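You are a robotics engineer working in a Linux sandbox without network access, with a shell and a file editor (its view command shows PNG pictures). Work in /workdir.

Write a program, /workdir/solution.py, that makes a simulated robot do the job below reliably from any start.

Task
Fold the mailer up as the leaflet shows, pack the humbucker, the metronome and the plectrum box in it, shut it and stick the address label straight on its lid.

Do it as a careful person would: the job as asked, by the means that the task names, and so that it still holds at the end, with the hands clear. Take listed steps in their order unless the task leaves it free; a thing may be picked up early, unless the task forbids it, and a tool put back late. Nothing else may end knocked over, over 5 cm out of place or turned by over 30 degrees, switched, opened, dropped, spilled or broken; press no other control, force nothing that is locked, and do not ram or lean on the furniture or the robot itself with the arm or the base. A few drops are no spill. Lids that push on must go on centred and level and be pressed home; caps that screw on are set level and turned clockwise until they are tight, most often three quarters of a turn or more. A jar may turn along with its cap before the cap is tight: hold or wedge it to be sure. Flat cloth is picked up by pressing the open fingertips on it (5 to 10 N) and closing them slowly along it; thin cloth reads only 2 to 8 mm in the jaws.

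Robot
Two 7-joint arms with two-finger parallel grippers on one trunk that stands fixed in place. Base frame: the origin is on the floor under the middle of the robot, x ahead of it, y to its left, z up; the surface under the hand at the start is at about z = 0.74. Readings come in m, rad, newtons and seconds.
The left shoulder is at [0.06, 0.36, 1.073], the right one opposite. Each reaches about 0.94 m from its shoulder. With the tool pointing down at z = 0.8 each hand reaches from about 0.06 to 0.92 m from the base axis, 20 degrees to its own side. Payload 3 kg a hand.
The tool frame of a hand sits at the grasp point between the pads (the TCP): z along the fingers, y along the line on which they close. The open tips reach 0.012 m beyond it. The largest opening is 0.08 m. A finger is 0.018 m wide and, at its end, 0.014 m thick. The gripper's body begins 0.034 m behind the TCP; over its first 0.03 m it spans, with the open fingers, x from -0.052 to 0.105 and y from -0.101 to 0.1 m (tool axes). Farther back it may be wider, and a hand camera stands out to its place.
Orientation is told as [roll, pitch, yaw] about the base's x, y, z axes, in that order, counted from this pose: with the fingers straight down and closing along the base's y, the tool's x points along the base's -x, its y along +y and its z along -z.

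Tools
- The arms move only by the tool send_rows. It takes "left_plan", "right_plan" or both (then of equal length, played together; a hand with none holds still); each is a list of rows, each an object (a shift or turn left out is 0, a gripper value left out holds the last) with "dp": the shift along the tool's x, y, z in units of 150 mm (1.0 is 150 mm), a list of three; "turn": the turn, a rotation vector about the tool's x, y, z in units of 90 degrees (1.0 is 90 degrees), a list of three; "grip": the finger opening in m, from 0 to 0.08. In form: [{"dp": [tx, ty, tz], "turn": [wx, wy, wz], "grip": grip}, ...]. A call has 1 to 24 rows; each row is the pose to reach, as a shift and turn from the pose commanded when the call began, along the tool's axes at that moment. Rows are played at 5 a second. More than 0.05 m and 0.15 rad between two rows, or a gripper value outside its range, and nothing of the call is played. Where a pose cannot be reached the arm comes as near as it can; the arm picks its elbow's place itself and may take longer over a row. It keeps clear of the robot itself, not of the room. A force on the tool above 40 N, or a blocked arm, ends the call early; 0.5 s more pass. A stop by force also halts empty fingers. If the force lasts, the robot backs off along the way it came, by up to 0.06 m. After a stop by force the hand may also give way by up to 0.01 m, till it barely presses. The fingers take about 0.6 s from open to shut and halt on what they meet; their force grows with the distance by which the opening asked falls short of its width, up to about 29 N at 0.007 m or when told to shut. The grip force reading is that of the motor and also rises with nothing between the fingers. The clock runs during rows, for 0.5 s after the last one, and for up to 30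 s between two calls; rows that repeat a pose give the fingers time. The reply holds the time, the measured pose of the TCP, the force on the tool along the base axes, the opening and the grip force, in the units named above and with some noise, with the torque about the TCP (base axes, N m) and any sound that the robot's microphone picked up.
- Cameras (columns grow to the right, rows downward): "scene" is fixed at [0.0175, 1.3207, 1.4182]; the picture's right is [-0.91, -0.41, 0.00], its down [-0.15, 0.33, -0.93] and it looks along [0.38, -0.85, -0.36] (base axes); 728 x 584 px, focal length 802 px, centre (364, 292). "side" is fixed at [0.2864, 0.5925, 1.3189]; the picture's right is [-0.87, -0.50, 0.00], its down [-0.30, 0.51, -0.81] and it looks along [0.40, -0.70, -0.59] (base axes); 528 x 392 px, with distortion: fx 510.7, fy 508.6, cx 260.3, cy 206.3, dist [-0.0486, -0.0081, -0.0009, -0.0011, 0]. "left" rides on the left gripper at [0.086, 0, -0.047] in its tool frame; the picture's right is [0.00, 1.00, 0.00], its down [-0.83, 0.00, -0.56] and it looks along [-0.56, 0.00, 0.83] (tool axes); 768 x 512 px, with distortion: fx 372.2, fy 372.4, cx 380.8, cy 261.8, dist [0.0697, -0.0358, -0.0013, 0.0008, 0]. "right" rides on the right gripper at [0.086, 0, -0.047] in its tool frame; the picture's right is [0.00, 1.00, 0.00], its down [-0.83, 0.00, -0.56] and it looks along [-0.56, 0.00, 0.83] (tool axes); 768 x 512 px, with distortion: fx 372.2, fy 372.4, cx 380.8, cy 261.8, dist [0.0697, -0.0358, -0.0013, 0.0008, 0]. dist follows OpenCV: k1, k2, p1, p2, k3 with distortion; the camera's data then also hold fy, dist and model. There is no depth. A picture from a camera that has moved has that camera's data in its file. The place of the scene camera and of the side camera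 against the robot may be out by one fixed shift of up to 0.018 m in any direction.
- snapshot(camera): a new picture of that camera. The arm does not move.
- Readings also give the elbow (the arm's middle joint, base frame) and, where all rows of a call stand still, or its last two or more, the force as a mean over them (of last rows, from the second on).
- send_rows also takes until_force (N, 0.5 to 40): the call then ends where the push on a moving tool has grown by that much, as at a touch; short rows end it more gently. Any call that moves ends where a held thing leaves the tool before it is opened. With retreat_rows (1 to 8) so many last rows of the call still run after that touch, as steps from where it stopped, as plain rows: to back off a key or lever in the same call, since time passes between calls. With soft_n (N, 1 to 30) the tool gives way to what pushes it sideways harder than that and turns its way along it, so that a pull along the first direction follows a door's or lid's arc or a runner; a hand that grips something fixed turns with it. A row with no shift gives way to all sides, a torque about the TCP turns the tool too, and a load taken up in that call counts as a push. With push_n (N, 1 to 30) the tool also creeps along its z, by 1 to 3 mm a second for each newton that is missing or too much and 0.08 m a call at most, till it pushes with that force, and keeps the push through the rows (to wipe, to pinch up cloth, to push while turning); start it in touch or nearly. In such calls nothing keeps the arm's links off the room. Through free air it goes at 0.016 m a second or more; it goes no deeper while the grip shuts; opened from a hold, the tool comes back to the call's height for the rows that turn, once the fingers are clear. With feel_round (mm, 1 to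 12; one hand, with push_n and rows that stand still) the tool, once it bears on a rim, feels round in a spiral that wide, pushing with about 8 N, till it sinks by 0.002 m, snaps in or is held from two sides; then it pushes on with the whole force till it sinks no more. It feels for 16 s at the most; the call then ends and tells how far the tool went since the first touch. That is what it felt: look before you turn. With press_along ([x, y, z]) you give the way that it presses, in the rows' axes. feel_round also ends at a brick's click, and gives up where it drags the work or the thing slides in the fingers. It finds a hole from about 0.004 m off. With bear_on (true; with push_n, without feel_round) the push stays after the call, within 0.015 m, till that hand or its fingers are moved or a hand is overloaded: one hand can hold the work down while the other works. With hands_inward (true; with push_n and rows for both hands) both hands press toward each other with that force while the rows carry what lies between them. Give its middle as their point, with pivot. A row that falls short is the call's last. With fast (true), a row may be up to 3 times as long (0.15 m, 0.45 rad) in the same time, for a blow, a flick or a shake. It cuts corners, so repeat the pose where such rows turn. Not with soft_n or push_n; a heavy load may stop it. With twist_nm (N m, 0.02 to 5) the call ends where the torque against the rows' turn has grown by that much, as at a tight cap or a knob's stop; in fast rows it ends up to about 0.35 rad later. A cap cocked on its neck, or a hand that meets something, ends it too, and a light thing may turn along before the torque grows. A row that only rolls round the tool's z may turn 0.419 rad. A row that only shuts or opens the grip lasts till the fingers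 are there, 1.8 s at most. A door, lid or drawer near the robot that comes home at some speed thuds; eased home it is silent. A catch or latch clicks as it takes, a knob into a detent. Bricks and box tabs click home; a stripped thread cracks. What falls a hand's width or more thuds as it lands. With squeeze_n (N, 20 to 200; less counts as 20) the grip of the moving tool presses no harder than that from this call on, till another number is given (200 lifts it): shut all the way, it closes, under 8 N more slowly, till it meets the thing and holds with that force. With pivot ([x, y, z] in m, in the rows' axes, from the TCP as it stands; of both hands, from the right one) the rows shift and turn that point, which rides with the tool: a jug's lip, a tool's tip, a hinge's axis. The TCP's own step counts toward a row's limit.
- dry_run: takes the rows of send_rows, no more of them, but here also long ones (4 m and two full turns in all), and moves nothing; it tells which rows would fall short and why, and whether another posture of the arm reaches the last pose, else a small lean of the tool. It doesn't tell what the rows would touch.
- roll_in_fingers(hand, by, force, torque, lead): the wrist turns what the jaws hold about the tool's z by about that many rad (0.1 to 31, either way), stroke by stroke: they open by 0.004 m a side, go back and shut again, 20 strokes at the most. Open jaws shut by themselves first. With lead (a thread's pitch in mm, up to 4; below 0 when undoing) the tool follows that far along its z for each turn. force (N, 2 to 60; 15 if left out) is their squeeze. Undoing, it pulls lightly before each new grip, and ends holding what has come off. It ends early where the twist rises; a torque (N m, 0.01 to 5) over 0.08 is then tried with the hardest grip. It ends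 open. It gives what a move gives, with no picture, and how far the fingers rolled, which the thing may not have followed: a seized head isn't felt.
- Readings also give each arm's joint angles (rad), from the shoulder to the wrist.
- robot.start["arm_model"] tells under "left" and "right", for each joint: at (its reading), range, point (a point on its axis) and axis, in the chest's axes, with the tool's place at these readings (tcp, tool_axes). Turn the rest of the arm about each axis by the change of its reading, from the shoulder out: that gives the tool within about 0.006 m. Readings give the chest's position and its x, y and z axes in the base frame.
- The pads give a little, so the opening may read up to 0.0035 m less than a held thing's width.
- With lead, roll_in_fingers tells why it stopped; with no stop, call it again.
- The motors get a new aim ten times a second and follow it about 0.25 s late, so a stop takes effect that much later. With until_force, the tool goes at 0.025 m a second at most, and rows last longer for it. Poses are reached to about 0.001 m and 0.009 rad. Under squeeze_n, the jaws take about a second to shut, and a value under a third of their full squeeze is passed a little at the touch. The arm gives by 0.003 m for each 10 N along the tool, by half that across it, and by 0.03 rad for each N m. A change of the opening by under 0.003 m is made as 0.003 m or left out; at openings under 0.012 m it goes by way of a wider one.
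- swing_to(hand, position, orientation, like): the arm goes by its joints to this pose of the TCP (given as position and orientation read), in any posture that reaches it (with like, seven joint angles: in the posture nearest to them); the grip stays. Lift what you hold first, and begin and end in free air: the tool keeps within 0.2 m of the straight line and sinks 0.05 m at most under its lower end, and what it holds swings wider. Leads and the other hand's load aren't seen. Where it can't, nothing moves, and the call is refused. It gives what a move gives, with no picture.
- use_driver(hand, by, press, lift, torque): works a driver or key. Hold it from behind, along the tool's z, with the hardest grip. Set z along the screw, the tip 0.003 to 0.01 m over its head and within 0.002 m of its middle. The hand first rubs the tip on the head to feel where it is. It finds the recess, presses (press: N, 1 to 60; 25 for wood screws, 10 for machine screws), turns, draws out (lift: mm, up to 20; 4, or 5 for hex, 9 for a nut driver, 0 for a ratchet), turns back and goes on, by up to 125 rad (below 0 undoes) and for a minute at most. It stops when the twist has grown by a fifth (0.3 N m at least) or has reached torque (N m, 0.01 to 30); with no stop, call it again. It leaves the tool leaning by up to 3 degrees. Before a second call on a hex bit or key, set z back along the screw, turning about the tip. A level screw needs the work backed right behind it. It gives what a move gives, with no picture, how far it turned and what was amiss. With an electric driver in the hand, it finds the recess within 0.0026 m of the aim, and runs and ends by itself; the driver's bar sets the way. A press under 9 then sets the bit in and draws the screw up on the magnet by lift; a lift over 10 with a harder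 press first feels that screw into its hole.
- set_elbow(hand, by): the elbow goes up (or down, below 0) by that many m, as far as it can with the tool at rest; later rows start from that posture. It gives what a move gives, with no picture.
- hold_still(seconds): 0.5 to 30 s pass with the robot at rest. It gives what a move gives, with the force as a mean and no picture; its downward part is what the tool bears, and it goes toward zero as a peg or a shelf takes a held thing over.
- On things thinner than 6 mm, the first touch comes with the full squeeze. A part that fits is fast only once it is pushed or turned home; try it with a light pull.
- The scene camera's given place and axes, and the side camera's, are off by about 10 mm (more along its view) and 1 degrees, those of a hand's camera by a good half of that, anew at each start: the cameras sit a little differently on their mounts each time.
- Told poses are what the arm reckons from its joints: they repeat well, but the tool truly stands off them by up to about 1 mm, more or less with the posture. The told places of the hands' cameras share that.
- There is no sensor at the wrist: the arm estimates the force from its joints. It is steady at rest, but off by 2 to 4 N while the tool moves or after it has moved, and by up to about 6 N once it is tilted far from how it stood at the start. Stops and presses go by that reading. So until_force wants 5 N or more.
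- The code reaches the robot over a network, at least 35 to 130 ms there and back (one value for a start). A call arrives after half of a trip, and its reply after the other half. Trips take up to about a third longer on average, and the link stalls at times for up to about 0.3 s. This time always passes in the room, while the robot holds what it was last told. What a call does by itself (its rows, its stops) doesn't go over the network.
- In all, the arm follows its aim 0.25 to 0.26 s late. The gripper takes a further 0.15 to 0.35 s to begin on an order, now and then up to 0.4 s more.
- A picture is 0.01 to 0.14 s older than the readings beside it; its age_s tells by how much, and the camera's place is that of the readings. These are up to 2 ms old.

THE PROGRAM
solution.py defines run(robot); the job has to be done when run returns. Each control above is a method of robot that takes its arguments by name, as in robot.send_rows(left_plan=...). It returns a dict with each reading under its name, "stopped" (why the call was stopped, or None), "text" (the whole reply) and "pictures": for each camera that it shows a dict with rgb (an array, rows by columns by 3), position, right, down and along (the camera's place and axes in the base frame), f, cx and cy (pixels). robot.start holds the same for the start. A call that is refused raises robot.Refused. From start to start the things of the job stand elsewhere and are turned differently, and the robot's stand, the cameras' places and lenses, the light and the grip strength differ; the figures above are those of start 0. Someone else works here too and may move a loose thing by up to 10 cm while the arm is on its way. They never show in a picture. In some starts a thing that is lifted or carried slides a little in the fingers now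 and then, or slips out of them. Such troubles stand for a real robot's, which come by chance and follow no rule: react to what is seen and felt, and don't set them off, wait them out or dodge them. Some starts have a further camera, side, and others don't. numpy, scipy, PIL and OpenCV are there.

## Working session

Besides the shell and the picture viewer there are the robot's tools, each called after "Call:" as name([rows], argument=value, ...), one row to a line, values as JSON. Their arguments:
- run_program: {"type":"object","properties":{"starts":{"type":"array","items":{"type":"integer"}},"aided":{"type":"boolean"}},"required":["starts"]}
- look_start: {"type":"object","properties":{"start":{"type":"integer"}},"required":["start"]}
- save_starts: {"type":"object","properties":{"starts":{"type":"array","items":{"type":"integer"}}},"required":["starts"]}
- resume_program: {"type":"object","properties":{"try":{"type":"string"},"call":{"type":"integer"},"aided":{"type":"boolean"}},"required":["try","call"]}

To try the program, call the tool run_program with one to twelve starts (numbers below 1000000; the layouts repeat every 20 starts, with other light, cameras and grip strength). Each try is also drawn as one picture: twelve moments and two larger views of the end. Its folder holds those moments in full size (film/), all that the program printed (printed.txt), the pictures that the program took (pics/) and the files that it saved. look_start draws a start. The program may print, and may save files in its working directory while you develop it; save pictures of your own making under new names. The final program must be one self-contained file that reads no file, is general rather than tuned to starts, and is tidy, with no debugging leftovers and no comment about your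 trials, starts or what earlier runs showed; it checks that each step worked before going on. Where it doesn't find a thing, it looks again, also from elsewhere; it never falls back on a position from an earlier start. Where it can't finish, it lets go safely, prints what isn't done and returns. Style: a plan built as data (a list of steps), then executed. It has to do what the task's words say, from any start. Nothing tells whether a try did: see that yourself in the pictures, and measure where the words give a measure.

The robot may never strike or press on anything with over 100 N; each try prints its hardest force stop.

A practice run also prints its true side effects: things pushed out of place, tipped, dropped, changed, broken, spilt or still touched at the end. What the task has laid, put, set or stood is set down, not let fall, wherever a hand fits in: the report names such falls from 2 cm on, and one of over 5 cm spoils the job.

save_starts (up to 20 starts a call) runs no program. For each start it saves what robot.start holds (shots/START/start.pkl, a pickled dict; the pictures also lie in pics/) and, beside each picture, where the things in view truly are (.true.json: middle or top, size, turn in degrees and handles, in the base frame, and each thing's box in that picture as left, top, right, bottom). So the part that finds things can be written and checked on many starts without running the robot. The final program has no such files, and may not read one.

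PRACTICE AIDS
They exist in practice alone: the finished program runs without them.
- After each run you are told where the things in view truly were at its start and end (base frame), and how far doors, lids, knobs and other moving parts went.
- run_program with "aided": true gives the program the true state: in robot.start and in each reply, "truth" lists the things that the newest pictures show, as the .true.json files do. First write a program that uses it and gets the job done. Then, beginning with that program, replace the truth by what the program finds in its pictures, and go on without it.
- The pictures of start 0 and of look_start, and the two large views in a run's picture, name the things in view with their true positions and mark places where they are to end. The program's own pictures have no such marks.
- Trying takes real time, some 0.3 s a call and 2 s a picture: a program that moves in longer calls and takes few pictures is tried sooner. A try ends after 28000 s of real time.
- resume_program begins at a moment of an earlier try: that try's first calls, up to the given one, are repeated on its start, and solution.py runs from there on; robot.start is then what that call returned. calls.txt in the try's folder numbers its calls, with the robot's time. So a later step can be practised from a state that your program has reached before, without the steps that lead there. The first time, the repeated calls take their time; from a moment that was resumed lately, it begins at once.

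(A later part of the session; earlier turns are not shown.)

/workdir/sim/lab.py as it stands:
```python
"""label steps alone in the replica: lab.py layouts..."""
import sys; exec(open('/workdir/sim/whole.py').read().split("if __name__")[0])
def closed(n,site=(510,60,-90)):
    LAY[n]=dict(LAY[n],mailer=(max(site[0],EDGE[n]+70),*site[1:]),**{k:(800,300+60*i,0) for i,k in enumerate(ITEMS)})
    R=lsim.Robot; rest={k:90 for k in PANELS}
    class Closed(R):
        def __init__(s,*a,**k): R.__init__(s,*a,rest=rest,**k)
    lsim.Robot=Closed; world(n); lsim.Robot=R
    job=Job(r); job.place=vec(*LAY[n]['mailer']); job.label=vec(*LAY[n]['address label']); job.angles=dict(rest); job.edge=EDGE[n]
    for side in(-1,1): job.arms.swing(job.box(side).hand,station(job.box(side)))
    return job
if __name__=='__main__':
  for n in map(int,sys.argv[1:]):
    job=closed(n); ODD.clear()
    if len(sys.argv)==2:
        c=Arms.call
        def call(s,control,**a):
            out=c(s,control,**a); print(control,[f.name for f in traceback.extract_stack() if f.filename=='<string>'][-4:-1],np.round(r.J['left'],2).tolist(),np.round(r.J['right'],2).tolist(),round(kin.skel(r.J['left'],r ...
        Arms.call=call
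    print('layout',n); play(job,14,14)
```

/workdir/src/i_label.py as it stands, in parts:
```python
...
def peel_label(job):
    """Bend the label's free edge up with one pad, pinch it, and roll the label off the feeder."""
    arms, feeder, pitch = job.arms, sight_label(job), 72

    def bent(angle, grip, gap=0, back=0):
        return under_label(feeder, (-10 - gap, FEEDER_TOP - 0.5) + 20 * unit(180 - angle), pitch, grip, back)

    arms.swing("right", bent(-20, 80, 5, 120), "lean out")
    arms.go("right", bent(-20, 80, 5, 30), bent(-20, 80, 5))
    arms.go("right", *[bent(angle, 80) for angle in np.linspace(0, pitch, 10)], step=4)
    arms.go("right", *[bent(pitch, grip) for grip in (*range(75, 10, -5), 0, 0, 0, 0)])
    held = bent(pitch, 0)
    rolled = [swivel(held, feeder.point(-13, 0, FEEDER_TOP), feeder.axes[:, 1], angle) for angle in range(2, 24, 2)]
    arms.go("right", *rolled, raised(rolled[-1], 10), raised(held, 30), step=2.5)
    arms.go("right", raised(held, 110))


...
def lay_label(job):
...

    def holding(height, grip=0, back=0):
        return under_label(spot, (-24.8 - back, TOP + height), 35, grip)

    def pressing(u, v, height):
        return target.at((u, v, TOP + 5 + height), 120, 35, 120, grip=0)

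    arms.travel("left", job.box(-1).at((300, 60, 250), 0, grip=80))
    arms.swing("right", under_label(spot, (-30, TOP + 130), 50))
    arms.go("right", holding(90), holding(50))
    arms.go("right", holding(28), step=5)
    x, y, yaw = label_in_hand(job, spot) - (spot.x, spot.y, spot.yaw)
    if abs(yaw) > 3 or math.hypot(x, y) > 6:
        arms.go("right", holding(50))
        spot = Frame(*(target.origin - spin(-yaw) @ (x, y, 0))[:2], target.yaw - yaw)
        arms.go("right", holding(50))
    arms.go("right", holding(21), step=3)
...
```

```bash
cd /workdir && cat src/f_bench.py
```

```text
# ---------------------------------------------------------------- making room and laying out the blank

# Views of the bench: fingertips, bearing of the camera, lean and its bearing, in the robot's frame.
SURVEY = [((200, 430, 330), -90, 18, 90), ((170, 450, 190), -50, 0, 0),
          ((170, 520, 260), 0, 0, 0), ((190, 560, 290), 70, 0, 0)]
SECOND_SURVEY = [((330, 560, 330), -90, 10, 90), ((130, 600, 300), -60, 0, 0),
                 ((300, 450, 290), 0, 20, 180), ((260, 640, 290), 40, 0, 0)]
OVERHANG = 75                   # the floor's middle lies this far in from the edge while the lid is levered up
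MIDDLE = vec(0, 36, 0)          # the blank turns about this point
BLANK = fringe(folded({}), 1, count=90)

# For each stage: where the mailer best stands, and the oblongs round it that it and the hands sweep
# at the height of the items and at the height of the bulky things.
Site = namedtuple("Site", "x y low high")
END_LOW = [(-352, 105, -62, 10), (-292, 105, 10, 55), (-300, -100, 55, 110), (-312, -115, 110, 146), (-186, -125, 146, 183)]
END_HIGH = [(-365, 212, -110, 60), (-230, 200, -165, -110), (-312, -100, 60, 148), (-240, -125, 148, 225)]
SITES = {
    "front": Site(None, 40, [(-212, 212, -105, 105), (-130, 205, 105, 270)], [(-298, 212, -105, 105), (-130, 233, 105, 280)]),
    "left": Site(510, 10, END_LOW + [(105, 212, -62, 62)], END_HIGH),
    "right": Site(510, 120, *([(-u1, -u0, v0, v1) for u0, u1, v0, v1 in areas] for areas in (END_LOW, END_HIGH))),
    "packing": Site(510, 60, [(-105, 105, -55, 55)], [(-260, 200, -110, 130)]),
}


def patches(areas):
    return [prism(oblong(*area), 0, 0) for area in areas]


def carpet(length, width):
    """Points all over an oblong."""
    return np.insert(np.mgrid[-0.5:0.5:7j, -0.5:0.5:7j].reshape(2, -1).T * (length, width), 2, 0, 1)


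def item_at(name, place, margin=0):
    return placed(block(ITEMS[name].length + 2 * margin, ITEMS[name].width + 2 * margin, 0, 0), *place)


def survey(job):
    """Look round, set the cameras right by the blank, and find everything."""
    views = []
    for poses in (SURVEY, SECOND_SURVEY):
        for pose in poses:
            views += job.views_from({robot_frame(side).hand: robot_frame(side).at(*pose, grip=80) for side in (-1, 1)})
        place = find_mailer(views[:2] + views[-4:-2], (520, -30, 0), (240, 250, 180), {})
        job.place, share = calibrate(views, [job.cameras[hand] for hand in HANDS], place)
        job.items = {name: find_item(views[::2], name, (560, 200), (320, 260)) for name in ITEMS}
        job.label = find_feeder(views[1::2], (520, -360, -90), (260, 200, 90))
        if share > 0.5 and job.label is not None and all(place is not None for place in job.items.values()):
            break
    else:
        raise Trouble("not everything of the job is in sight")
    job.edge = find_edge(views)
    map_bench(job, views)


def map_bench(job, views):
    """Note what is in the way, and choose the sites."""
    clear, seen = (sum(view.read(colour, Room.SPOTS) for view in views) for colour in ("table", "seen"))
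    loose = Room.under(mailer_at(job.place, {}) + [item_at(name, place, 16) for name, place in job.items.items()])
    free = morph(loose, cv2.MORPH_DILATE, 5)
    free |= (clear > 0.55 * seen + 0.1) | (Room.SPOTS[..., 0] < job.edge + 12)
    taken = ~free | Room.under([placed(FEEDER, *job.label)])
    job.room = Room(morph(taken, cv2.MORPH_CLOSE, 15))
    job.bulky = Room(morph(morph(taken, cv2.MORPH_CLOSE, 3), cv2.MORPH_OPEN, 9))
    for name, site in SITES.items():
        best = vec(site.x or job.edge + OVERHANG, site.y, -90)
        places = grid(best, (55 if site.x else 0, 70, 0), (5, 5, 1))
        places = places[places[:, 0] > job.edge + 68]
        low, high = (fringe(patches(areas), 1, count=140) for areas in (site.low, site.high))
        cost = 2 * job.room.crowding(low, places, 5) + 6 * job.bulky.crowding(high, places, 10)
        job.sites[name] = places[np.argmin(cost + np.linalg.norm(places - best, axis=1))]


def find_feeder(views, centre, reach):
    """The place of the label that the feeder holds out."""
    return find_label(views, centre, reach, FEEDER_TOP, [("dark", vec((-30, 50, 75), (0, 70, 75), (30, 50, 75)))])


def routes(job, goal):
    """Ways of the blank to goal, the least crowded first: it is shifted, turned and shifted again."""
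    start, end = (vec(*placed(MIDDLE, *place)[:2], place[2]) for place in (job.place, goal))
    angle = wrap(end[2] - start[2])
    ways = []
    for angle in [angle] + [angle - math.copysign(360, angle)] * int(abs(angle) > 130):
        for via in [start, end, *grid((max(job.edge + 180, 480), 0, 0), (60, 100, 0), (20, 20, 1))]:
            stops = vec(start, (*via[:2], start[2]), (*via[:2], start[2] + angle), (*end[:2], start[2] + angle))
            lengths = np.linalg.norm(np.diff(stops, axis=0) * (1, 1, 3), axis=1)
            way = np.vstack([np.linspace(a, b, math.ceil(length / 14) + 1)[1:] for a, b, length in zip(stops, stops[1:], lengths)])
            way = vec(*[(*placed(-MIDDLE, *place)[:2], place[2]) for place in way])
            cramped = max(430 - via[0], job.edge + 130 - via[0], 0) * abs(angle) / 4
            ways.append((np.sum(job.room.crowding(BLANK, way, 25) ** 2) + lengths.sum() + cramped, way))
    return [way for _, way in sorted(ways, key=lambda way: way[0])]


def cage(place, corner, headings, z, gap):
    """Poses with the shut fingertips in two opposite corners between an ear and a side wall.

    The signs in corner tell which of them the right hand takes.
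    """
    poses = {}
    for side, hand in zip((-1, 1), HANDS):
        c, s = np.abs(unit(side * headings[hand] - 90 - place[2]))
        tip = side * vec(*corner) * (142.2 + 14 * c + 9 * s + gap, 52.8 + 9 * c + 14 * s + gap)
        x, y, _ = Frame(*place).point(*tip, 0)
        poses[hand] = robot_frame(side).at((-side * y, x, z), headings[hand] - 90, grip=0)
    return poses


def cage_reach(job, way, corner, heading, margin):
    """For each hand, how many places of the way it can follow with that heading."""
    poses = [cage(place, corner, dict.fromkeys(HANDS, heading), 0, 6) for place in way]
    left, right = (vec(*[pose[hand].p[:2] for pose in poses]) for hand in HANDS)
    counts = {}
    for side, hand, tips in zip((-1, 1), HANDS, (left, right)):
        x, y = (tips * (1, side) - SHOULDER[:2]).T
        fits = (left - right)[:, 1] > 50
        inset = tips[:, 0] - job.edge       # a tip that has left the table must not run into its edge
        fits &= (np.minimum.accumulate(inset) > -6) | (inset < -19) | (np.diff(inset, prepend=inset[0]) <= 0)
        fits &= (np.hypot(x, y) > 295) & (x > 170) & (np.degrees(np.arctan2(y, x)) - heading < 106)
        fits &= job.bulky.crowding(HAND, np.insert(tips, 2, 180 + side * heading, 1), margin) == 0
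        counts[hand] = np.append(fits, False).argmin()
    return counts


def next_leg(job, goal):
    """The hold that takes the blank farthest on its way, and that part of the way."""
    ways, legs = routes(job, goal)[:10], []
    for margin, way in itertools.product((4, -2, -8), ways):
        way = [job.place, *way]
        for corner in ((1, -1), (1, 1), (-1, 1), (-1, -1)):
            reach = {heading: cage_reach(job, way, corner, heading, margin) for heading in (0, 90, -90, 45, -45)}
            count = min(max(counts[hand] for counts in reach.values()) for hand in HANDS)
            headings = {hand: next(heading for heading in reach if reach[heading][hand] >= count) for hand in HANDS}
            legs.append((corner, headings, way[:count]))
        if any(len(leg[2]) >= min(4, len(way)) for leg in legs):
            break
    return max(legs, key=lambda leg: len(leg[2]))


def lay_out_blank(job):
    """Move the flat blank between two fingertips until it lies square at the table's edge."""
    arms = job.arms

    def move(*stages, **options):
        poses = [cage(place, corner, headings, z, gap) for place, z, gap in stages]
        arms.both({hand: [pose[hand] for pose in poses] for hand in HANDS}, **options)

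    job.look()
    goal = job.sites["front"]
    for _ in range(10):
        if blank_is_laid_out(job):
            return
        corner, headings, way = next_leg(job, goal)
        if len(way) < 2:
            raise Trouble("there is no room for the hands at the blank")
        move((way[0], 90, 6), (way[0], 10, 6), (way[0], 3.5, 6), step=45)
        move((way[0], 1.3, 6), step=0.8)
        move(*[(place, 1.3, 0.8) for place in way], step=14, until_force=16)
        job.place = reached = min(way, key=lambda place: sum(
            np.linalg.norm(pose.p - arms.aim[hand].p) for hand, pose in cage(place, corner, headings, 1.3, 0.8).items()))
        move((reached, 1.5, 5), (reached, 120, 5))
        job.look()
        if np.allclose(reached[:2], goal[:2]):
            lag = reached - job.place
            goal = job.sites["front"] + np.clip((*lag[:2], wrap(lag[2])), -4, 4)


def blank_is_laid_out(job):
    x, y, yaw = job.place - job.sites["front"]
    return abs(x) < 3.5 and abs(y) < 8 and abs(wrap(yaw)) < 2.2


def over(place, z, shift=0, grip=None):
    """The left hand over an item, to close across it, with the fingertips at z."""
    return Frame(*place).at((0, 0, z), 180, x=-shift, grip=grip)


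def hand_room(job):
    """What the left hand's body has to keep clear of while it handles the items."""
    return job.bulky.with_([placed(solid, *job.sites["packing"]) for solid in patches([(-135, 135, 35, 100), (-100, 100, -55, 55)])])


def grasps(place):
    """The item's place, named with each turn that the wrist can take it in."""
    x, y, yaw = place
    return vec(*[(x, y, angle) for angle in (yaw % 180 - 180, yaw % 180) if -150 < angle < 82] or [(x, y, yaw % 180)])


def grasp(room, place):
    places = grasps(place)
    return places[np.argmin(room.crowding(HAND, places + (0, 0, 180), 15) + np.abs(places[:, 2] + 30) / 50)]


def sight(job, name):
    """Find an item from straight above. Where it is no longer there, look round for it."""
    room, left = hand_room(job) if job.latched else job.bulky, robot_frame(-1)
    for _ in range(3):
        place = grasp(room, job.items[name])
        x, y, _ = place
        stances = [over(place, 170, grip=80), left.at((max(y, 150), min(x, 700), 300), -40, grip=80),
                   left.at((220, 520, 330), -90, grip=80), left.at((300, 520, 300), 20, grip=80)]
        for stance, reach in zip(stances, (130, 130, 320, 320)):
            found = find_item(job.views_from({"left": stance}), name, (x, y), (reach, reach))
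            if found is not None:
                break
        else:
            break
        job.items[name] = grasp(room, found)
        if stance is stances[0] and np.hypot(*(found - place)[:2]) < 40:
            return
    if found is None:
        raise Trouble(f"the {name} is not in sight")


def pick(job, name, shift):
    """Take an item by its long sides, shift from its middle towards the camera, and lift it a little."""
    arms, width = job.arms, ITEMS[name].width
    for _ in range(4):
        arms.go("left", raised(arms.aim["left"], max(TABLE_Z + 180 - arms.aim["left"].p[2], 0)), step=45)
        sight(job, name)
        place = job.items[name]
        arms.go("left", over(place, 80, shift, width + 22), over(place, 36, shift), step=45)
        if not arms.go("left", over(place, 9, shift), step=6, until_force=8):
            arms.grip("left", 0)
            arms.go("left", over(place, 36, shift))
            if holds(job, name):
                return
            arms.go("left", over(place, 10, shift))
        arms.grip("left", max(arms.opening("left"), width) + 14)
    raise Trouble(f"the {name} could not be picked up")


def put_down(job, name, lifted):
    """Lower the held item from where it hangs a little over the table, and let go."""
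    arms = job.arms
    arms.go("left", lifted, raised(lifted, -10))
    arms.go("left", raised(lifted, -27.5), step=3, until_force=8)
    arms.grip("left", ITEMS[name].width + 16)
    arms.go("left", raised(lifted, 24))


def holds(job, name):
    return abs(job.arms.opening("left") - ITEMS[name].width + 1) < 5


def hindrance(job, name, places):
    """How far an item at each of these places would be in the way, or hard to get at later."""
    item, sites = ITEMS[name], job.sites
    needed = [placed(solid, *sites[site]) for site in SITES for solid in patches(SITES[site].low)]
    needed += [solid for stop in routes(job, sites["front"])[0][::2] for solid in mailer_at(stop, {})]
    needed.append(np.vstack([placed(block(424, 110, 0, 0), *sites[site]) for site in ("front", "left")]))
    return (Room(Room.under(needed)).crowding(carpet(item.length, item.width), places, 12)
            + hand_room(job).crowding(HAND, places + (0, 0, 180), 8))


def parking(job, name):
    """The best place for an item to wait."""
    item, place = ITEMS[name], job.items[name]
    places = grid((570, 290, -30), (260, 130, 95), (10, 10, 22.5))
    places = places[(places[:, 0] > job.edge + 60) & (np.hypot(*(places[:, :2] - (60, 360)).T) > 320)]
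    others = [item_at(other, job.items[other]) for other in ITEMS if other != name] + mailer_at(job.place, {})
    cost = hindrance(job, name, places) + job.room.with_(others).crowding(carpet(item.length, item.width), places, 10)
    cost += Room(Room.under(others)).crowding(carpet(20, item.width + 50), places, 6)
    fingers = [placed(block(20, ITEMS[other].width + 50, 0, 0), *job.items[other]) for other in ITEMS if other != name]
    cost += Room(Room.under(fingers)).crowding(carpet(item.length, item.width), places, 6)
    return places[np.argmin(40 * cost + np.linalg.norm((places - place)[:, :2], axis=1) + np.maximum(places[:, 0] - 740, 0) * 2)]


def in_the_way(job, name):
    return hindrance(job, name, grasps(job.items[name])).min()


def room_is_made(job):
    return all(in_the_way(job, name) < 16 for name in ITEMS)


def make_room(job):
    """Move the items that lie where the blank or the hands will go."""
    for name in sorted(ITEMS, key=lambda name: -job.items[name][0]):
        if in_the_way(job, name) > 6:
            pick(job, name, 0)
            goal = parking(job, name)
            job.arms.go("left", over(goal, 36))
            if not holds(job, name):
                raise Trouble(f"the {name} slipped out of the fingers")
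            job.items[name] = goal
            put_down(job, name, over(goal, 36))
            sight(job, name)
```

```bash
cd /workdir && cat src/g_fold.py src/h_pack.py
```

```text
# ---------------------------------------------------------------- front and back walls
# Card springs back to about 0.6 of its fold, so each crease is folded well past square and held there.

def bear(arms, hand, above, force, height, drag=(0, 0, 0)):
    """Keep pressing the mailer down; above gives the hand's pose at a height over its touch."""
    low = above(-5)._replace(p=above(-5).p + drag)
    arms.go(hand, above(height), above(4))
    arms.go(hand, above(0), low, step=3)
    arms.go(hand, low, low, low, push_n=force, bear_on=True, press_along=(-low.R[2]).tolist())


def unbear(arms, hand, above, height):
    arms.go(hand, above(20))
    arms.wait(0.5)
    arms.sync(hand)
    arms.go(hand, above(height))


def on_floor(box):
    return lambda z: box.at((-52, -4, CARD + z), -90, 22, 90, x=-9, grip=78)


def beside_lid(box, point):
    return box.at(point, -80, 55, 10, y=-40, grip=80)


def under_lid(box, angle, u=64):
    """One finger under the lid while lid and back wall stand at that angle."""
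    return beside_lid(box, (u, *((51.5, HINGE) + 170 * unit(angle) + 13 * unit(angle - 90))))


def raise_back_wall(job):
    """Tip the blank over the table's edge, get a finger under the lid, and lift it."""
    arms, box = job.arms, job.box()
    arm_length = 96 - (box.point(-50, 0, 0)[0] - job.edge)

    def lever(z):
        return box.at((-50, -96, CARD + z), -90, x=-9, grip=30)

    arms.both({"left": [lever(60), lever(4)], "right": [beside_lid(box, (140, 140, 170)), beside_lid(box, (108, 218, 130))]})
    arms.go("left", lever(-arm_length * math.tan(math.radians(15)) - 1.5), step=2)
    arms.go("right", beside_lid(box, (108, 218, 34)), beside_lid(box, (62, 218, 34)), under_lid(box, 17))
    arms.go("left", lever(0), lever(3), lever(50))
    bear(arms, "left", on_floor(box), 28, 55, (-2, 0, 0))
    arms.go("right", *[under_lid(box, a) for a in (28, 37, 46, 54, 63, 72, 50, 35, 22)],
            under_lid(box, 22, 104), beside_lid(box, (150, 180, 170)))
    unbear(arms, "left", on_floor(box), 120)
    job.angles["back wall"] = 25


def behind_front_wall(box, angle, gap=0):
    """The fingertip that pushes the front wall to that angle: first under its edge, then on its face."""
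    along_wall, normal = unit(angle), unit(angle - 90)
    out, z = HINGE * normal + (53 * along_wall + 14 * unit(242) if angle < 62 else 39 * along_wall)
    return at_front(box, (30, -51.5 - out - gap, HINGE + z))


def at_front(box, point):
    return box.at(point, 90, 28, -90, x=9, y=-47, grip=80)


def fold_front_wall(job):
    arms, box = job.arms, job.box()
    way_in = [at_front(box, point) for point in ((160, -90, 130), (85, -100, 90), (35, -118, 40))]
    way_in[0].p[0] = max(way_in[0].p[0], 380)
    bear(arms, "left", on_floor(box), 28, 120)
    arms.swing("right", way_in[0], "lean back")
    arms.go("right", *way_in[1:], behind_front_wall(box, -4, 14),
            *[behind_front_wall(box, a) for a in np.linspace(-4, 143, 16)])
    arms.wait(10)
    arms.go("right", *[behind_front_wall(box, a) for a in (124, 105, 87, 68)], behind_front_wall(box, 68, 25), *way_in[::-1])
    arms.swing("right", station(box))
    unbear(arms, "left", on_floor(box), 120)
    job.angles.update({"front wall": 80, "floor": job.angles["back wall"]})     # the lid's weight rocks it back


def fold_back_wall(job):
    arms, box = job.arms, job.box()
    start = np.clip(job.angles["back wall"] - 14, 17, 76)

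    def on_side_wall(z):
        return box.at((-183, 0, CARD + z), 180, 10, 180, x=9, grip=68)

    arms.swing("left", on_side_wall(130), "lean out")
    bear(arms, "left", on_side_wall, 28, 70)
    arms.go("right", beside_lid(box, (130, 180, 170)), under_lid(box, start, 104),
            *[under_lid(box, a) for a in np.linspace(start, 152, 16)])
    arms.wait(25)
    arms.go("right", *[under_lid(box, a) for a in np.linspace(143, 78, 8)], under_lid(box, 78, 104),
            beside_lid(box, (170, 130, 220)))
    unbear(arms, "left", on_side_wall, 140)
    job.angles.update({"back wall": 82, "lid": 9})
    job.angles.pop("floor", 0)


# ---------------------------------------------------------------- ears and side walls

def on_front_wall(end, wall=90, grip=None, back=0, down=0):
    """The other hand pinching the front wall, which stands at that angle."""
    pose = end.at((-63, -51.5, 32.4 - down), 180, 22, 180, grip=grip, back=back)
    return swivel(pose, end.point(0, -51.5, HINGE), end.axes[:, 0], 90 - wall)


def pinch(arms, end, wall):
    """Come down in front of the lid's reach, take the front wall and stand it upright."""
    wall = min(wall, 88)
    above = [on_front_wall(end, wall, 46, back) for back in (90, 12)]
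    above = [pose._replace(p=pose.p - 10 * end.axes[:, 1]) for pose in above]
    arms.swing(end.other, raised(above[0], 70), "lean out")
    arms.go(end.other, *above, on_front_wall(end, wall, 30, 2))
    arms.grip(end.other, 0)
    if not 1.2 < arms.opening(end.other) < 5:
        raise Trouble("the front wall is not in the fingers")
    arms.go(end.other, on_front_wall(end))


def unpinch(arms, end, wall):
    arms.go(end.other, on_front_wall(end))
    arms.grip(end.other, 30)
    arms.go(end.other, on_front_wall(end, wall), on_front_wall(end, wall, back=90),
            raised(on_front_wall(end, wall, back=90), 50))
    arms.swing(end.other, station(end.seen_from(-end.side)))


def slide(job, side, site):
    """Slide the pinched mailer to a site; the free hand goes along above it."""
    start, job.place = job.box(side), job.sites[site]
    end = job.box(side)
    job.arms.both({end.other: [on_front_wall(start, down=-1), on_front_wall(end, down=-1), on_front_wall(end)],
                   end.hand: [job.arms.aim[end.hand], station(end)]}, step=15)
    return end


def fold_front_ear(arms, end):
    def behind(angle, gap=0, z=27):
        normal = unit(angle - 90)
        point = (95, -51.5) + 31 * unit(angle) + normal * (HINGE + gap + np.abs(normal) @ (7, 9))
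        return end.at((*point, z), -90, y=47, grip=80)

    arms.go(end.hand, behind(0, 8, 90), behind(0, 8), *map(behind, np.linspace(0, 148, 10)))
    arms.wait(3)
    arms.go(end.hand, behind(124), behind(99), behind(75), behind(75, 6, 90))


# By the ear's angle: the camera's bearing, the lean along u and against v, the opening, and the
# fingertip's place along the ear, up the wall and off the ear.
BACK_EAR = [(0, 0, 36, 0, 80, 40, 26, 14), (30, -15, 38, 14, 80, 38, 26, 12), (55, -50, 34, 27, 60, 37, 28, 10),
            (75, -78, 26, 29, 20, 36, 29, 8), (100, -90, 21, 28, 10, 36, 29, 8), (150, -90, 19, 29, 10, 36, 29, 10)]


def fold_back_ear(arms, end, wall):
    up, inward, outward = vec(0, *unit(wall)), vec(0, *unit(wall + 90)), vec(1, 0, 0)

    def behind(angle, shift=(0, 0, 0), back=0):
        camera, lean_u, lean_v, grip, out, height, off = blend(BACK_EAR, angle)
        c, s = unit(angle)
        point = (95, 51.5, HINGE) + (outward * c + inward * s) * out + up * height + (outward * s - inward * c) * off
        return end.at(point + shift, camera, math.hypot(lean_u, lean_v), bearing((lean_u, -lean_v)),
                      y=grip / 2 + 7, grip=grip, back=back)

    arms.swing(end.hand, behind(0, (35, 0, 90)))
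    arms.go(end.hand, behind(0, (35, 10, 0)), behind(0, (0, 10, 0)),
            *map(behind, (15, 30, 45, 63, 82, 100, 115, 130, 145)))
    arms.wait(6)
    arms.go(end.hand, behind(100), behind(85), behind(85, (15, 0, 0)), behind(85, (15, 0, 0), 70))
    arms.swing(end.hand, end.at((200, -20, 130), -90, 10, grip=0))


# The way of the fingertip that rolls a side wall over: u, z, the hand's lean and its opening.
ROLL = [(209, 16, 26, 0), (198, 27, 32, 0), (182, 41, 39, 0), (165, 56, 45, 0), (147, 69, 48, 10),
        (130, 77, 50, 45), (116, 76, 50, 60), (100, 74, 50, 55), (84, 74, 47, 48), (71, 74, 45, 42),
        (62, 60, 25, 42), (63, 45, 10, 38), (70, 30, 0, 30), (80, 22, 0, 20)]
TUCK_IN = [(72, 22), (68, 15), (76, 16), (80, 18), (84, 20), (88, 22), (91, 23)]


def rolling(end, u, z, lean, grip):
    return end.at((u, np.interp(lean, (5, 25), (-20, -28)), z), -90, lean, y=grip / 2, grip=grip)


def astride(end, palm, grip, lean=0, out=0):
    """A finger on each side of the double wall, with the palm at that height."""
    pose = end.at((99.7 - max(grip, 9.7) / 2 + out, -20, palm - 46), -90, grip=grip)
    return swivel(pose, end.point(95, 0, 35), end.axes[:, 1], -end.side * lean)


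def roll_side_wall(arms, end, first):
    """Tip the mailer to get a finger under the side wall, and roll that up, over and down."""
    heel, angle = (212, 6) if first else (100, 9)
    tipped = swivel(on_front_wall(end, 85), end.point(-heel, 0, 0), end.axes[:, 1], -end.side * angle)
    path = [rolling(end, *row) for row in ROLL]
    outside = rolling(end, ROLL[0][0] + 25, *ROLL[0][1:])
    arms.both({end.other: [tipped], end.hand: [raised(outside, 80)]})
    arms.go(end.hand, outside)
    arms.both({end.other: [tipped, on_front_wall(end), on_front_wall(end, down=5)], end.hand: path[:2]}, step=8)
    for pose in path[2:]:
        arms.go(end.hand, pose, step=12)


def press_home(arms, end, *presses):
    """Press the double wall with the palm until its tab clicks into the floor."""
    clicks = arms.clicks
    for press in presses:
        if arms.clicks == clicks:
            arms.go(end.hand, *[astride(end, *press)] * 3, step=3)


def square_up(arms, end):
    """Stand the back wall upright, keep it so by clamping its ear, and stand the front wall upright."""
    far = end.seen_from(-end.side)
    arms.go(end.hand, astride(end, 63, 16), astride(end, 56, 16), step=3)
    unpinch(arms, end, 80)
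    arms.go(end.other, beside_lid(far, (150, 150, 190)), under_lid(far, 62, 110), under_lid(far, 62, 40), under_lid(far, 76, 40))
    arms.go(end.other, under_lid(far, 100, 40), step=10)
    arms.go(end.hand, *[astride(end, 56, 0)] * 2, step=3)
    arms.go(end.hand, *[astride(end, 52, 0, 2)] * 2, step=3)
    arms.go(end.other, under_lid(far, 76, 40), under_lid(far, 76, 110), station(far))
    pinch(arms, end, 82)
    arms.go(end.other, on_front_wall(end, 92), on_front_wall(end, 92, down=2))


def fold_end(job, side):
    """Fold in both ears of one end and roll its side wall over them until the tab clicks."""
    arms, first = job.arms, not job.latched
    pinch(arms, job.box(side), job.angles["front wall"])
    end = slide(job, side, job.box(side).hand)
    arms.go(end.other, on_front_wall(end, down=5))
    if end.hand + " back ear" not in job.angles:
        fold_front_ear(arms, end)
        fold_back_ear(arms, end, min(job.angles["back wall"], 87))
        job.angles.update({end.hand + " front ear": 90, end.hand + " back ear": 90})
    roll_side_wall(arms, end, first)
    clicks = arms.clicks
    if first:
        square_up(arms, end)
    else:
        arms.go(end.hand, *[rolling(end, u, z, 0, 105 - u) for u, z in TUCK_IN], step=3)
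        arms.go(end.hand, astride(end, 69, 11), astride(end, 55, 11), step=3)
    if arms.clicks == clicks:
        press_home(arms, end, (51, 12), (51, 0), (50, 12), (50, 0, 3), (49, 13), (49, 0, -2), (48, 12))
    if arms.clicks > clicks:
        job.latched.add(side)
        job.angles.update({"front wall": 88, "back wall": 87, **dict.fromkeys(side_wall(end.hand), 90)})
    arms.go(end.hand, astride(end, 60, 12), astride(end, 60, 30, out=8), astride(end, 115, 30, out=8),
            astride(end, 160, 30, out=60))
    arms.swing(end.hand, station(end))
    if len(job.latched) == 2:
        end = slide(job, side, "packing")
    unpinch(arms, end, 87)


def side_wall(hand):
    return [f"{hand} {part}" for part in ("outer wall", "wall top", "inner wall")]


# ---------------------------------------------------------------- packing

def in_box(box, u, v, z, grip=None):
    return box.at((u, v, z), -90, grip=grip)


def spread(arms, box):
    """Push the items on both sides outward, to make room for the fingers between them."""
    arms.go("left", in_box(box, 0, -30, 130, 0), in_box(box, 0, -30, 90), in_box(box, 0, -3, 40), in_box(box, 0, -3, 13))
    arms.go("left", *[in_box(box, 0, -3, 13, grip) for grip in (12, 22, 30, 35, 39, 39, 33)])
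    arms.go("left", in_box(box, 0, -3, 40), in_box(box, 0, -30, 90))


def pack(job, name, u):
    """Carry an item low to the mailer, lift it over the side wall and set it down at u."""
    arms, box = job.arms, job.box()
    arms.travel("left", in_box(box, -200, -30, 200))
    if not u:
        spread(arms, box)
    arms.go("left", in_box(box, -260, -30, 200), step=45)
    pick(job, name, 8.5)
    lifted = arms.aim["left"]
    _, v, z = box.local(lifted.p)
    way = [lifted, lifted._replace(p=box.point(-260, v, z)), in_box(box, -260, -30, 36), in_box(box, -170, -30, 36),
           in_box(box, -150, -30, 79), in_box(box, u, -30, 79), in_box(box, u, -5, 72)]
    for pose in way[1:]:
        arms.go("left", pose)
        if not holds(job, name):
            raise Trouble(f"the {name} slipped out of the fingers")
    arms.go("left", in_box(box, u, -5, 12.2), step=5, until_force=8)
    if box.local(arms.aim["left"].p)[2] > TIP + 22:
        arms.go("left", *way[::-1])
        put_down(job, name, lifted)
        raise Trouble(f"the {name} does not go in")
    arms.grip("left", arms.opening("left") + 6)
    arms.go("left", in_box(box, u, -5, 30), in_box(box, u, -30, 79))
    job.items[name] = vec(*box.point(u, 3.5, 0)[:2], box.yaw + 90)
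    if lies_at(job.views_from({"left": in_box(box, 0, -50, 170, 80)}), name, job.items[name]):
        job.packed.add(name)


# ---------------------------------------------------------------- wings, tuck flap and lid

def on_tuck_flap(end, v, grip=None, back=0, down=0):
    return end.at((4, v, 172 - down), 180, 28, 180, grip=grip, back=back)


def behind_wing(end, angle, gap=0, out=33, height=57):
    stance = (-68, 62, -24)
    normal = vec(*unit(90 - angle), 0)
    x, y, z = end.at((0, 0, 0), *stance).R.T @ end.axes @ (normal * (end.side, 1, 1))
    finger = 9 * abs(x) + 14 * abs(y) + max(18 * z, 0)
    point = vec(*((87, 51.5) + out * unit(-angle)), TOP - HINGE + height)
    return end.at(point + normal * (HINGE + gap + finger), *stance, grip=0)


def fold_wing(job, side):
    """One hand holds the lid by its tuck flap and presses the box down; the other folds the wing."""
    arms, end = job.arms, job.box(side)
    low = on_tuck_flap(end, 51.5, down=4)
    arms.go(end.hand, station(end), step=45)
    arms.swing(end.other, on_tuck_flap(end, 43, 50, 70), "lean out")
    arms.go(end.other, on_tuck_flap(end, 45))
    arms.go(end.other, *[on_tuck_flap(end, 51.5, 0)] * 5)
    arms.go(end.other, low, step=2)
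    arms.go(end.other, *[low] * 8, push_n=24, bear_on=True, press_along=(-low.R[2]).tolist())
    arms.swing(end.hand, end.at((170, 60, 170), -68, 62, -24, grip=0), "lean out")
    arms.go(end.hand, behind_wing(end, 0, 12, 45, 90), behind_wing(end, 0, 12),
            *[behind_wing(end, a) for a in np.linspace(7, 152, 16)])
    arms.wait(6)
    arms.go(end.hand, *[behind_wing(end, a) for a in (134, 116, 98, 80)], behind_wing(end, 80, 20),
            behind_wing(end, 80, 40, height=110))
    arms.swing(end.hand, station(end))
    arms.go(end.other, *[on_tuck_flap(end, 51.5, 30, down=-12)] * 3)
    arms.sync(end.other)
    arms.go(end.other, on_tuck_flap(end, 49, 40, 70))
    arms.swing(end.other, station(end.seen_from(-side)))
    job.angles[end.hand + " lid wing"] = 84


def on_lid(lid, length, out=0):
    """The point (v, z) that far along the lid and off its middle plane, the lid shut by that angle."""
    return (51.5, TOP - 1.3) + length * unit(90 + lid) + out * unit(lid)


def on_tuck(lid, tuck, length, out=0):
    return on_lid(lid, 99.7) + length * unit(90 + lid + tuck) + out * unit(lid + tuck)


def fork(box, point, lean, grip, finger=0, u=0):
    """Closing across the lid. Finger 1 aims the pad of the rear finger, -1 that of the front one."""
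    return box.at((u, *point), 0, lean, -90, y=-finger * grip / 2, grip=grip)


def ridge(box, lid, tuck, on_flap, on_top, gap):
    """One fingertip on the tuck flap and the other on the lid."""
    front, rear = on_tuck(lid, tuck, on_flap, HINGE), on_lid(lid, on_top, HINGE + gap)
    return fork(box, front, bearing(rear - front), np.linalg.norm(rear - front), -1)


def fold_tuck_flap(arms, box):
    """Turn the flap forward in a pinch, then press its edge down."""
    def on_edge(tuck, up):
        return fork(box, on_tuck(1, tuck, 46) + (0, HINGE + up + 14 * max(0, math.tan(math.radians(tuck - 90)))), 0, 0)

    arms.go("right", fork(box, (0, 260), 0, 50, u=190), fork(box, (42, 240), 0, 50), fork(box, (45, 158), 0, 50), step=45)
    arms.go("right", *[fork(box, (51, 158), 0, 0)] * 5)
    arms.go("right", *[fork(box, on_tuck(min(a / 2, 9), a, 2) - (0, 2.5), a + min(a / 2, 9), 0) for a in np.linspace(0, 51, 8)])
    arms.wait(2)
    arms.go("right", *[fork(box, on_tuck(lid, a, 2) - (0, 1), a + lid, 0) for a, lid in ((38, 6), (26, 2.5))])
    arms.go("right", *[fork(box, on_tuck(2, 28, 4), 30, 30)] * 3, fork(box, on_tuck(2, 28, 62), 30, 30))
    arms.go("right", on_edge(27, 15), on_edge(27, 15))
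    arms.go("right", on_edge(27, -4), step=4)
    for angles in (np.linspace(27, 50, 7), np.linspace(50, 100, 7)):
        arms.go("right", *[on_edge(a, -np.interp(a, (27, 90), (5, 1))) for a in angles[1:]])
    arms.go("right", on_edge(80, 0), on_edge(60, 0), on_edge(50, 10), fork(box, (66, 200), 0, 80, 1))


# Tucking in: the angles of lid and flap, the fingertips' places on flap and lid, and the rear one's gap.
TUCKING = [(52, 56, 29, 86, 0), (52, 80, 29, 76, 3), (53, 100, 29, 68, 4), (55, 118, 29, 64, 4),
           (60, 118, 29, 64, 4), (66, 117, 29, 64, 4), (70, 115, 28, 66, 3), (73, 110, 25, 68, 0),
           (77, 100, 20, 70, 0), (80, 85, 15, 72, 0)]


def shut_lid(job):
    arms, box = job.arms, job.box()

    def on_wall(z):
        return box.at((-95.5 - 0.7 * max(z - 4, 0), 0, TOP + z), 0, 76, 180, x=-9, grip=68)

    arms.go("left", box.at((-260, 0, 230), 0), step=45)
    arms.swing("left", box.at((-230, 0, 200), 0, 76, 180, grip=68), "lean out")
    bear(arms, "left", on_wall, 22, 50)
    fold_tuck_flap(arms, box)
    arms.go("right", fork(box, (66, 146), 0, 80, 1))
    arms.go("right", *[fork(box, on_lid(a, 88, HINGE), -a / 2, 80, 1) for a in np.linspace(0, 52, 7)])
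    arms.go("right", *[fork(box, on_lid(52, 88, HINGE), -26, 42, 1)] * 3)
    for row in TUCKING:
        arms.go("right", ridge(box, *row), step=6)
    for lid, length, lean in ((82, 73, 6), (88, 76, 0), (91, 80, 0)):
        arms.go("right", fork(box, on_lid(lid, length, HINGE), lean, 60, 1), step=5)
    arms.wait(5)
    arms.go("right", fork(box, (-28, 70), 0, 60, 1), fork(box, (-28, 130), 0, 60, 1), step=10)
    unbear(arms, "left", on_wall, 60)
    arms.go("left", box.at((-230, 0, 200), 0, 76, 180))
    arms.swing("left", station(job.box(-1)))
    job.angles.update({"back wall": 90, "lid": 90, "tuck flap": 90, "left lid wing": 90, "right lid wing": 90})
```

```bash
cd /workdir && cat sim/whole.py sim/kin.py; wc sim/*.py
```

```text
"""whole job in the local replica with fake vision: whole.py layout [first step] [last step]"""
import sys,time,pickle,glob; sys.path.insert(0,'/workdir/sim'); import lsim,kin,mujoco
exec(''.join(open(f).read() for f in sorted(glob.glob('/workdir/src/[a-j]_*.py'))))
np.set_printoptions(precision=1,suppress=True,linewidth=200)
LAY=pickle.load(open('/workdir/sim/layouts.pkl','rb'))
EDGE=[450,450,350,300,400,250,350,300,400,350,350,250,350,350,450,250,300,450,250,250]
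WALL=[.535,.525,.62,.545,.58,.64,.555,.585,.585,.52,.54,.545,.58,.54,.53,.535,.585,.595,.515,.555]
LEAF=[(910,150,910,-250),(870,150,850,-250),(850,100,830,-280),(740,240,720,-190),(870,110,870,-310),(710,120,730,-310),(810,270,750,-150),(690,160,730,-260),(870,120,790,-290),(820,130,800,-290),(820,110,820,-300),(710,60,700,-330),(780,160,760,-260),(800,180,800,-230),(850,280,950,-130),(720,120,640,-310),(750,160,780,-270),(850,50,940,-350),(720,260,720,-150),(680,270,700,-150)]
LEAD={2:345,5:345,16:345,4:400,7:400,8:400,11:400,12:350}
def obstacles(n):
    e=EDGE[n]; x0,y0,x1,y1=LEAF[n]; yaw=bearing((x1-x0,y1-y0)); ly=LEAD.get(n,450)
    O={'leaflet':placed(np.array([(u,v,z) for u in(-210,210) for v,z in((0,0),(193,0),(96,265))],float),(x0+x1)/2,(y0+y1)/2,yaw),
       'leads':prism(oblong(e+40,e+260,ly,ly+12),740,752),'pedboard':prism(oblong(e+320,e+500,ly-15,ly+250),740,750),'pedals':prism(oblong(e+340,e+480,ly+5,ly+250),740,802),'wall':prism(oblong(0,1100,-WALL[n]*1000-50,-WALL[n]*1000),740,1600)}
    return O
import traceback
ODD={}
def watch(odd,arm):
    who=[f.name for f in traceback.extract_stack() if f.filename=='<string>' and f.name not in('both','go','call','grip','wait','carry_out','views_from')]; who=who[-1] if who[-1:]!=['swing'] and who else '/'.join(who[-2:])
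    for k,v in odd.items(): k=who+' '+'+'.join(k); ODD[k]=max(ODD.get(k,0),float(v))
    for k,v in arm.items():
        if k!='apart' or v<.185: ODD[who+' '+k]=min(ODD.get(who+' '+k,9),v)
def world(n):
    global r,L,N,O
    N=n; L=LAY[n]; O=obstacles(n); lsim.EXTRA=''; A=''
    m=lambda k:(L[k][0]/1000,L[k][1]/1000,L[k][2])
    build0=getattr(lsim,'build0',lsim.build); lsim.build0=build0
    def build(*a):
        x=build0(*a)
        return x.replace('</asset>',''.join(lsim.mesh(k,v) for k,v in O.items())+'</asset>').replace('</worldbody>',''.join(f'<geom name="{k}" type="mesh" mesh="{k}"/>' for k in O)+'</worldbody>')
    lsim.build=build
    r=lsim.Robot(m('mailer'),EDGE[n]/1000,{k:m(k) for k in ITEMS},m('feeder'),watch=watch); return r
rng=np.random.default_rng(0)
def true(name):
    t=next(t for t in r.truth() if t['name']==name); return vec(t['centre'][0]*1000,t['centre'][1]*1000,t['yaw'])
def true_angles(): return {t['name'][7:]:t['now'] for t in r.truth() if 'now' in t}
class FakeView:
    def read(s,colour,points):
        return np.ones(points.shape[:2]) if colour=='seen' else 1.0-Room.under(list(O.values()))
def fake_view(job,hand): job.cameras[hand]=None; return FakeView()
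Job.view=fake_view
noise=lambda s:rng.normal(0,1,3)*(s,s,s/3)
find_mailer=lambda *a:true('mailer')
calibrate=lambda *a:(true('mailer')+noise(.6),.9)
fit_mailer=lambda v,p,angles,c:(true('mailer')+noise(.6),{k:true_angles().get(k,0) for k in angles},.9)
def find_item(v,name,centre,reach):
    p=true(name)+noise(1); return p if (np.abs(p[:2]-centre)<=vec(*reach)+8).all() else None
lies_at=lambda *a:True
find_feeder=lambda *a:vec(*L['address label'])
find_label=lambda v,centre,*a:vec(*centre)
label_in_hand=lambda job,spot:vec(spot.x,spot.y,spot.yaw)
find_edge=lambda v:EDGE[N]
def state():
    a=true_angles(); return f"t={r.d.time:.0f} {true('mailer')} "+' '.join(f"{''.join(w[0] for w in k.split())}{v:.0f}" for k,v in a.items() if v>3)+' | '+' '.join(str(true(k)) for k in ITEMS)
SWEPT={}; NOW=[None]
def record():
    glide=lsim.Robot.glide
    def g(s,*a,**k):
        out=glide(s,*a,**k); p=true('mailer'); F=Frame(*p[:2],-90)
        for i,n in enumerate(s.gn):
            if ':' in n:
                v=s.hull(i)[0]*1000
                if v[:,2].min()<830: 
                    w=np.vstack([v]+[v*t+np.roll(v,k,0)*(1-t) for k in(1,2,4) for t in(.25,.5,.75)]); SWEPT.setdefault(NOW[0],[]).append(F.local(w[w[:,2]<830]))
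        return out
    lsim.Robot.glide=g
def play(job,first,last):
    for i,step in list(enumerate(PLAN))[first:last+1]:
        NOW[0]=step.aim; print('==',i,step.aim,flush=True); ok=carry_out(job,step); print('   ',ok,state(),flush=True); odd=[f'{k} {v}' for k,v in ODD.items() if not(0<v<1 and '+' in k) and 'wall top+' not in k]; odd and print('    !!','; '.join(odd)); ODD.clear()
        if not ok: return False
    return True
if __name__=='__main__':
    world(int(sys.argv[1])); job=Job(r); record(); play(job,0,int(sys.argv[2]) if len(sys.argv)>2 else 99); print(job.sites); pickle.dump({k:np.vstack(v) for k,v in SWEPT.items()},open(f'/tmp/swept{N}.pkl','wb'))
import pickle, numpy as np
from scipy.spatial.transform import Rotation as Rot
_st=pickle.load(open('/workdir/shots/1/start.pkl','rb')); CHEST=np.array([0,0,1.073])
M={h:{k:np.array(v,float) for k,v in _st['arm_model'][h].items()} for h in('left','right')}
def rod(w):
    a=np.linalg.norm(w)
    if a<1e-12: return np.eye(3)
    k=w/a; K=np.array([[0,-k[2],k[1]],[k[2],0,-k[0]],[-k[1],k[0],0]]); return np.eye(3)+np.sin(a)*K+(1-np.cos(a))*K@K
def fk(h,q):
    m=M[h]; R=np.eye(3); t=CHEST.copy(); P=[];A=[]
    for i in range(7):
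        p=R@m['point'][i]+t; a=R@m['axis'][i]; a=a/np.linalg.norm(a); P.append(p);A.append(a)
        Q=rod(a*(q[i]-m['at'][i])); R=Q@R; t=Q@(t-p)+p
    return R@m['tcp']+t,R@m['tool_axes'].T,np.array(P),np.array(A)
def jac(h,q):
    p,R,P,A=fk(h,q); return p,R,np.vstack([np.cross(A,p-P).T,A.T])
def ik(h,q,p,R,n=12):
    q=np.array(q,float); lo,hi=M[h]['range'].T
    for _ in range(n):
        p0,R0,J=jac(h,q); e=np.r_[p-p0,Rot.from_matrix(R@R0.T).as_rotvec()]
        if np.abs(e).max()<1e-4: break
        dq=J.T@np.linalg.solve(J@J.T+1e-4*np.eye(6),e); s=((q+dq<lo)|(q+dq>hi))
        if s.any(): J[:,s]=0; dq=J.T@np.linalg.solve(J@J.T+1e-4*np.eye(6),e)
        q=np.clip(q+dq*min(1,.3/np.abs(dq).max()),lo,hi)
    return q,np.abs(e).max()
def balls(h,q):
    p,R,P,A=fk(h,q); z=R[:,2]; f=p-.1034*z; u=(P[3]-P[4]); u=A[4]*np.sign(A[4]@u); w=-A[5]; o=P[6]-P[5]; o-=z*(o@z)
    B=[('w',f-z*t,.046) for t in(.02,.06,.1,.145)]+[('l6',P[5]+w*t,.048) for t in(-.01,.0)]+[('l6',P[5]+o*.5,.048)]
    B+=[('bulge',P[5]-w*t,.05) for t in(.05,.08)]+[('bulge',P[5]-w*a+u*t,r) for a,t,r in((.09,.05,.04),(.085,.1,.037),(.06,.15,.04),(.02,.2,.055),(0,.25,.06),(0,.31,.06))]+[('elbow',P[3],.08)]
    B+=[('hand',p+R@np.array([0,y,-.066]),.036) for y in(-.068,-.034,0,.034,.068)]+[('cam',p+R@np.array([.094,0,-.058]),.02)]
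    return [b[0] for b in B],np.array([b[1] for b in B]),np.array([b[2] for b in B])
def apart(ql,qr,names=False):
    n,a,ra=balls('left',ql); _,b,rb=balls('right',qr); D=np.linalg.norm(a[:,None]-b[None],axis=2)-ra[:,None]-rb[None]; D[-6:,-6:]=1
    i,j=np.unravel_index(D.argmin(),D.shape); return (round(float(D.min()),3),n[i],n[j]) if names else D.min()
def nearest(h,like,p,R):
    like=np.array(like,float); q,e=ik(h,like,p,R,60)
    for _ in range(40):
        J=jac(h,q)[2]; N=np.eye(7)-np.linalg.pinv(J)@J; d=N@(like-q)
        if np.abs(d).max()<1e-3: break
        q,e=ik(h,q+.4*d,p,R)
    return q,e

def skel(ql,qr):
    out=[]
    for h,q in(('left',ql),('right',qr)):
        p,R,P,A=fk(h,q); z=R[:,2]; K=[P[3],P[4],p-.2104*z,p-.1034*z]
        out.append(np.vstack([np.linspace(a,b,6) for a,b in zip(K,K[1:])]))
    return np.linalg.norm(out[0][:,None]-out[1][None],axis=2).min()
    9    21   346 sim/k1.py
   21    69  1108 sim/k2.py
   28    73  1633 sim/k3.py
   25    76  1677 sim/k4.py
   14    37   885 sim/k5.py
   25    82  1758 sim/k6.py
   26    84  1845 sim/k7.py
   48   166  2741 sim/kin.py
   19    72  1260 sim/kp.py
   20    72  1187 sim/lab.py
  251  1240 19406 sim/lsim.py
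   28   116  2475 sim/plan20.py
   13    44   796 sim/t0.py
   28    98  1595 sim/t1.py
   17    79  1337 sim/t10.py
   19    86  1370 sim/t11.py
   10    25   751 sim/t12.py
   21   106  1540 sim/t13.py
   15    63  1103 sim/t14.py
   26   132  1932 sim/t15.py
   26    86  1457 sim/t2.py
    9    26   503 sim/t3.py
    6    18   384 sim/t4.py
    9    39   658 sim/t5.py
    8    20   554 sim/t6.py
    9    26   529 sim/t7.py
    6    26   498 sim/t8.py
   13    53   890 sim/t9.py
   72   312  4878 sim/whole.py
  821  3347 57096 total
```

```bash
cd /workdir && sed -i 's/arms.swing("right", bent(-20, 80, 5, 120), "lean out")/arms.swing("right", bent(-20, 80, 5, 120), "lean back")/; s/arms.swing("right", under_label(spot, (-30, TOP + 130), 50))/arms.swing("right", under_label(spot, (-30, TOP + 130), 50), "lean back")/' src/i_label.py && (timeout 500 python3 sim/lab.py 0 1 2 3 4 5 6 7 8 9 > /tmp/l1.txt 2>&1 & timeout 500 python3 sim/lab.py 10 11 12 13 14 15 16 17 18 19 > /tmp/l2.txt 2>&1; wait); cat /tmp/l1.txt /tmp/l2.txt | grep -v "^==" | cut -c1-330 | sed 's/ t=.*//'
```

```text
layout 0
    True
    !! watch elbow y -0.428; watch apart 0.181
layout 1
    True
    !! watch elbow y -0.43; watch apart 0.181
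layout 2
    True
    !! watch elbow y -0.453; watch apart 0.181
layout 3
    True
    !! watch apart 0.181
layout 4
    True
    !! watch elbow y -0.428; watch apart 0.181
layout 5
    True
    !! watch right q4 2.94; watch elbow y -0.482; watch apart 0.181
layout 6
    True
    !! watch right q4 2.96; watch elbow y -0.498; watch apart 0.181
layout 7
    True
    !! watch elbow y -0.471; watch apart 0.181
layout 8
    True
    !! watch elbow y -0.526; watch right q4 2.94; watch apart 0.181
layout 9
    True
    !! watch elbow y -0.443; watch apart 0.181
layout 10
    True
    !! watch elbow y -0.478; watch apart 0.181
layout 11
    True
    !! watch elbow y -0.412; watch apart 0.181
layout 12
    True
    !! watch elbow y -0.491; watch apart 0.181
layout 13
    True
    !! watch elbow y -0.423; watch apart 0.181
layout 14
    True
    !! watch elbow y -0.434; watch apart 0.181
layout 15
    True
    !! watch apart 0.181
layout 16
    True
    !! watch apart 0.181
layout 17
    True
    !! watch elbow y -0.422; watch apart 0.181
layout 18
    True
    !! watch apart 0.181
layout 19
Trouble while trying to lay the label on the lid: swing_to was refused: swing
    True
```

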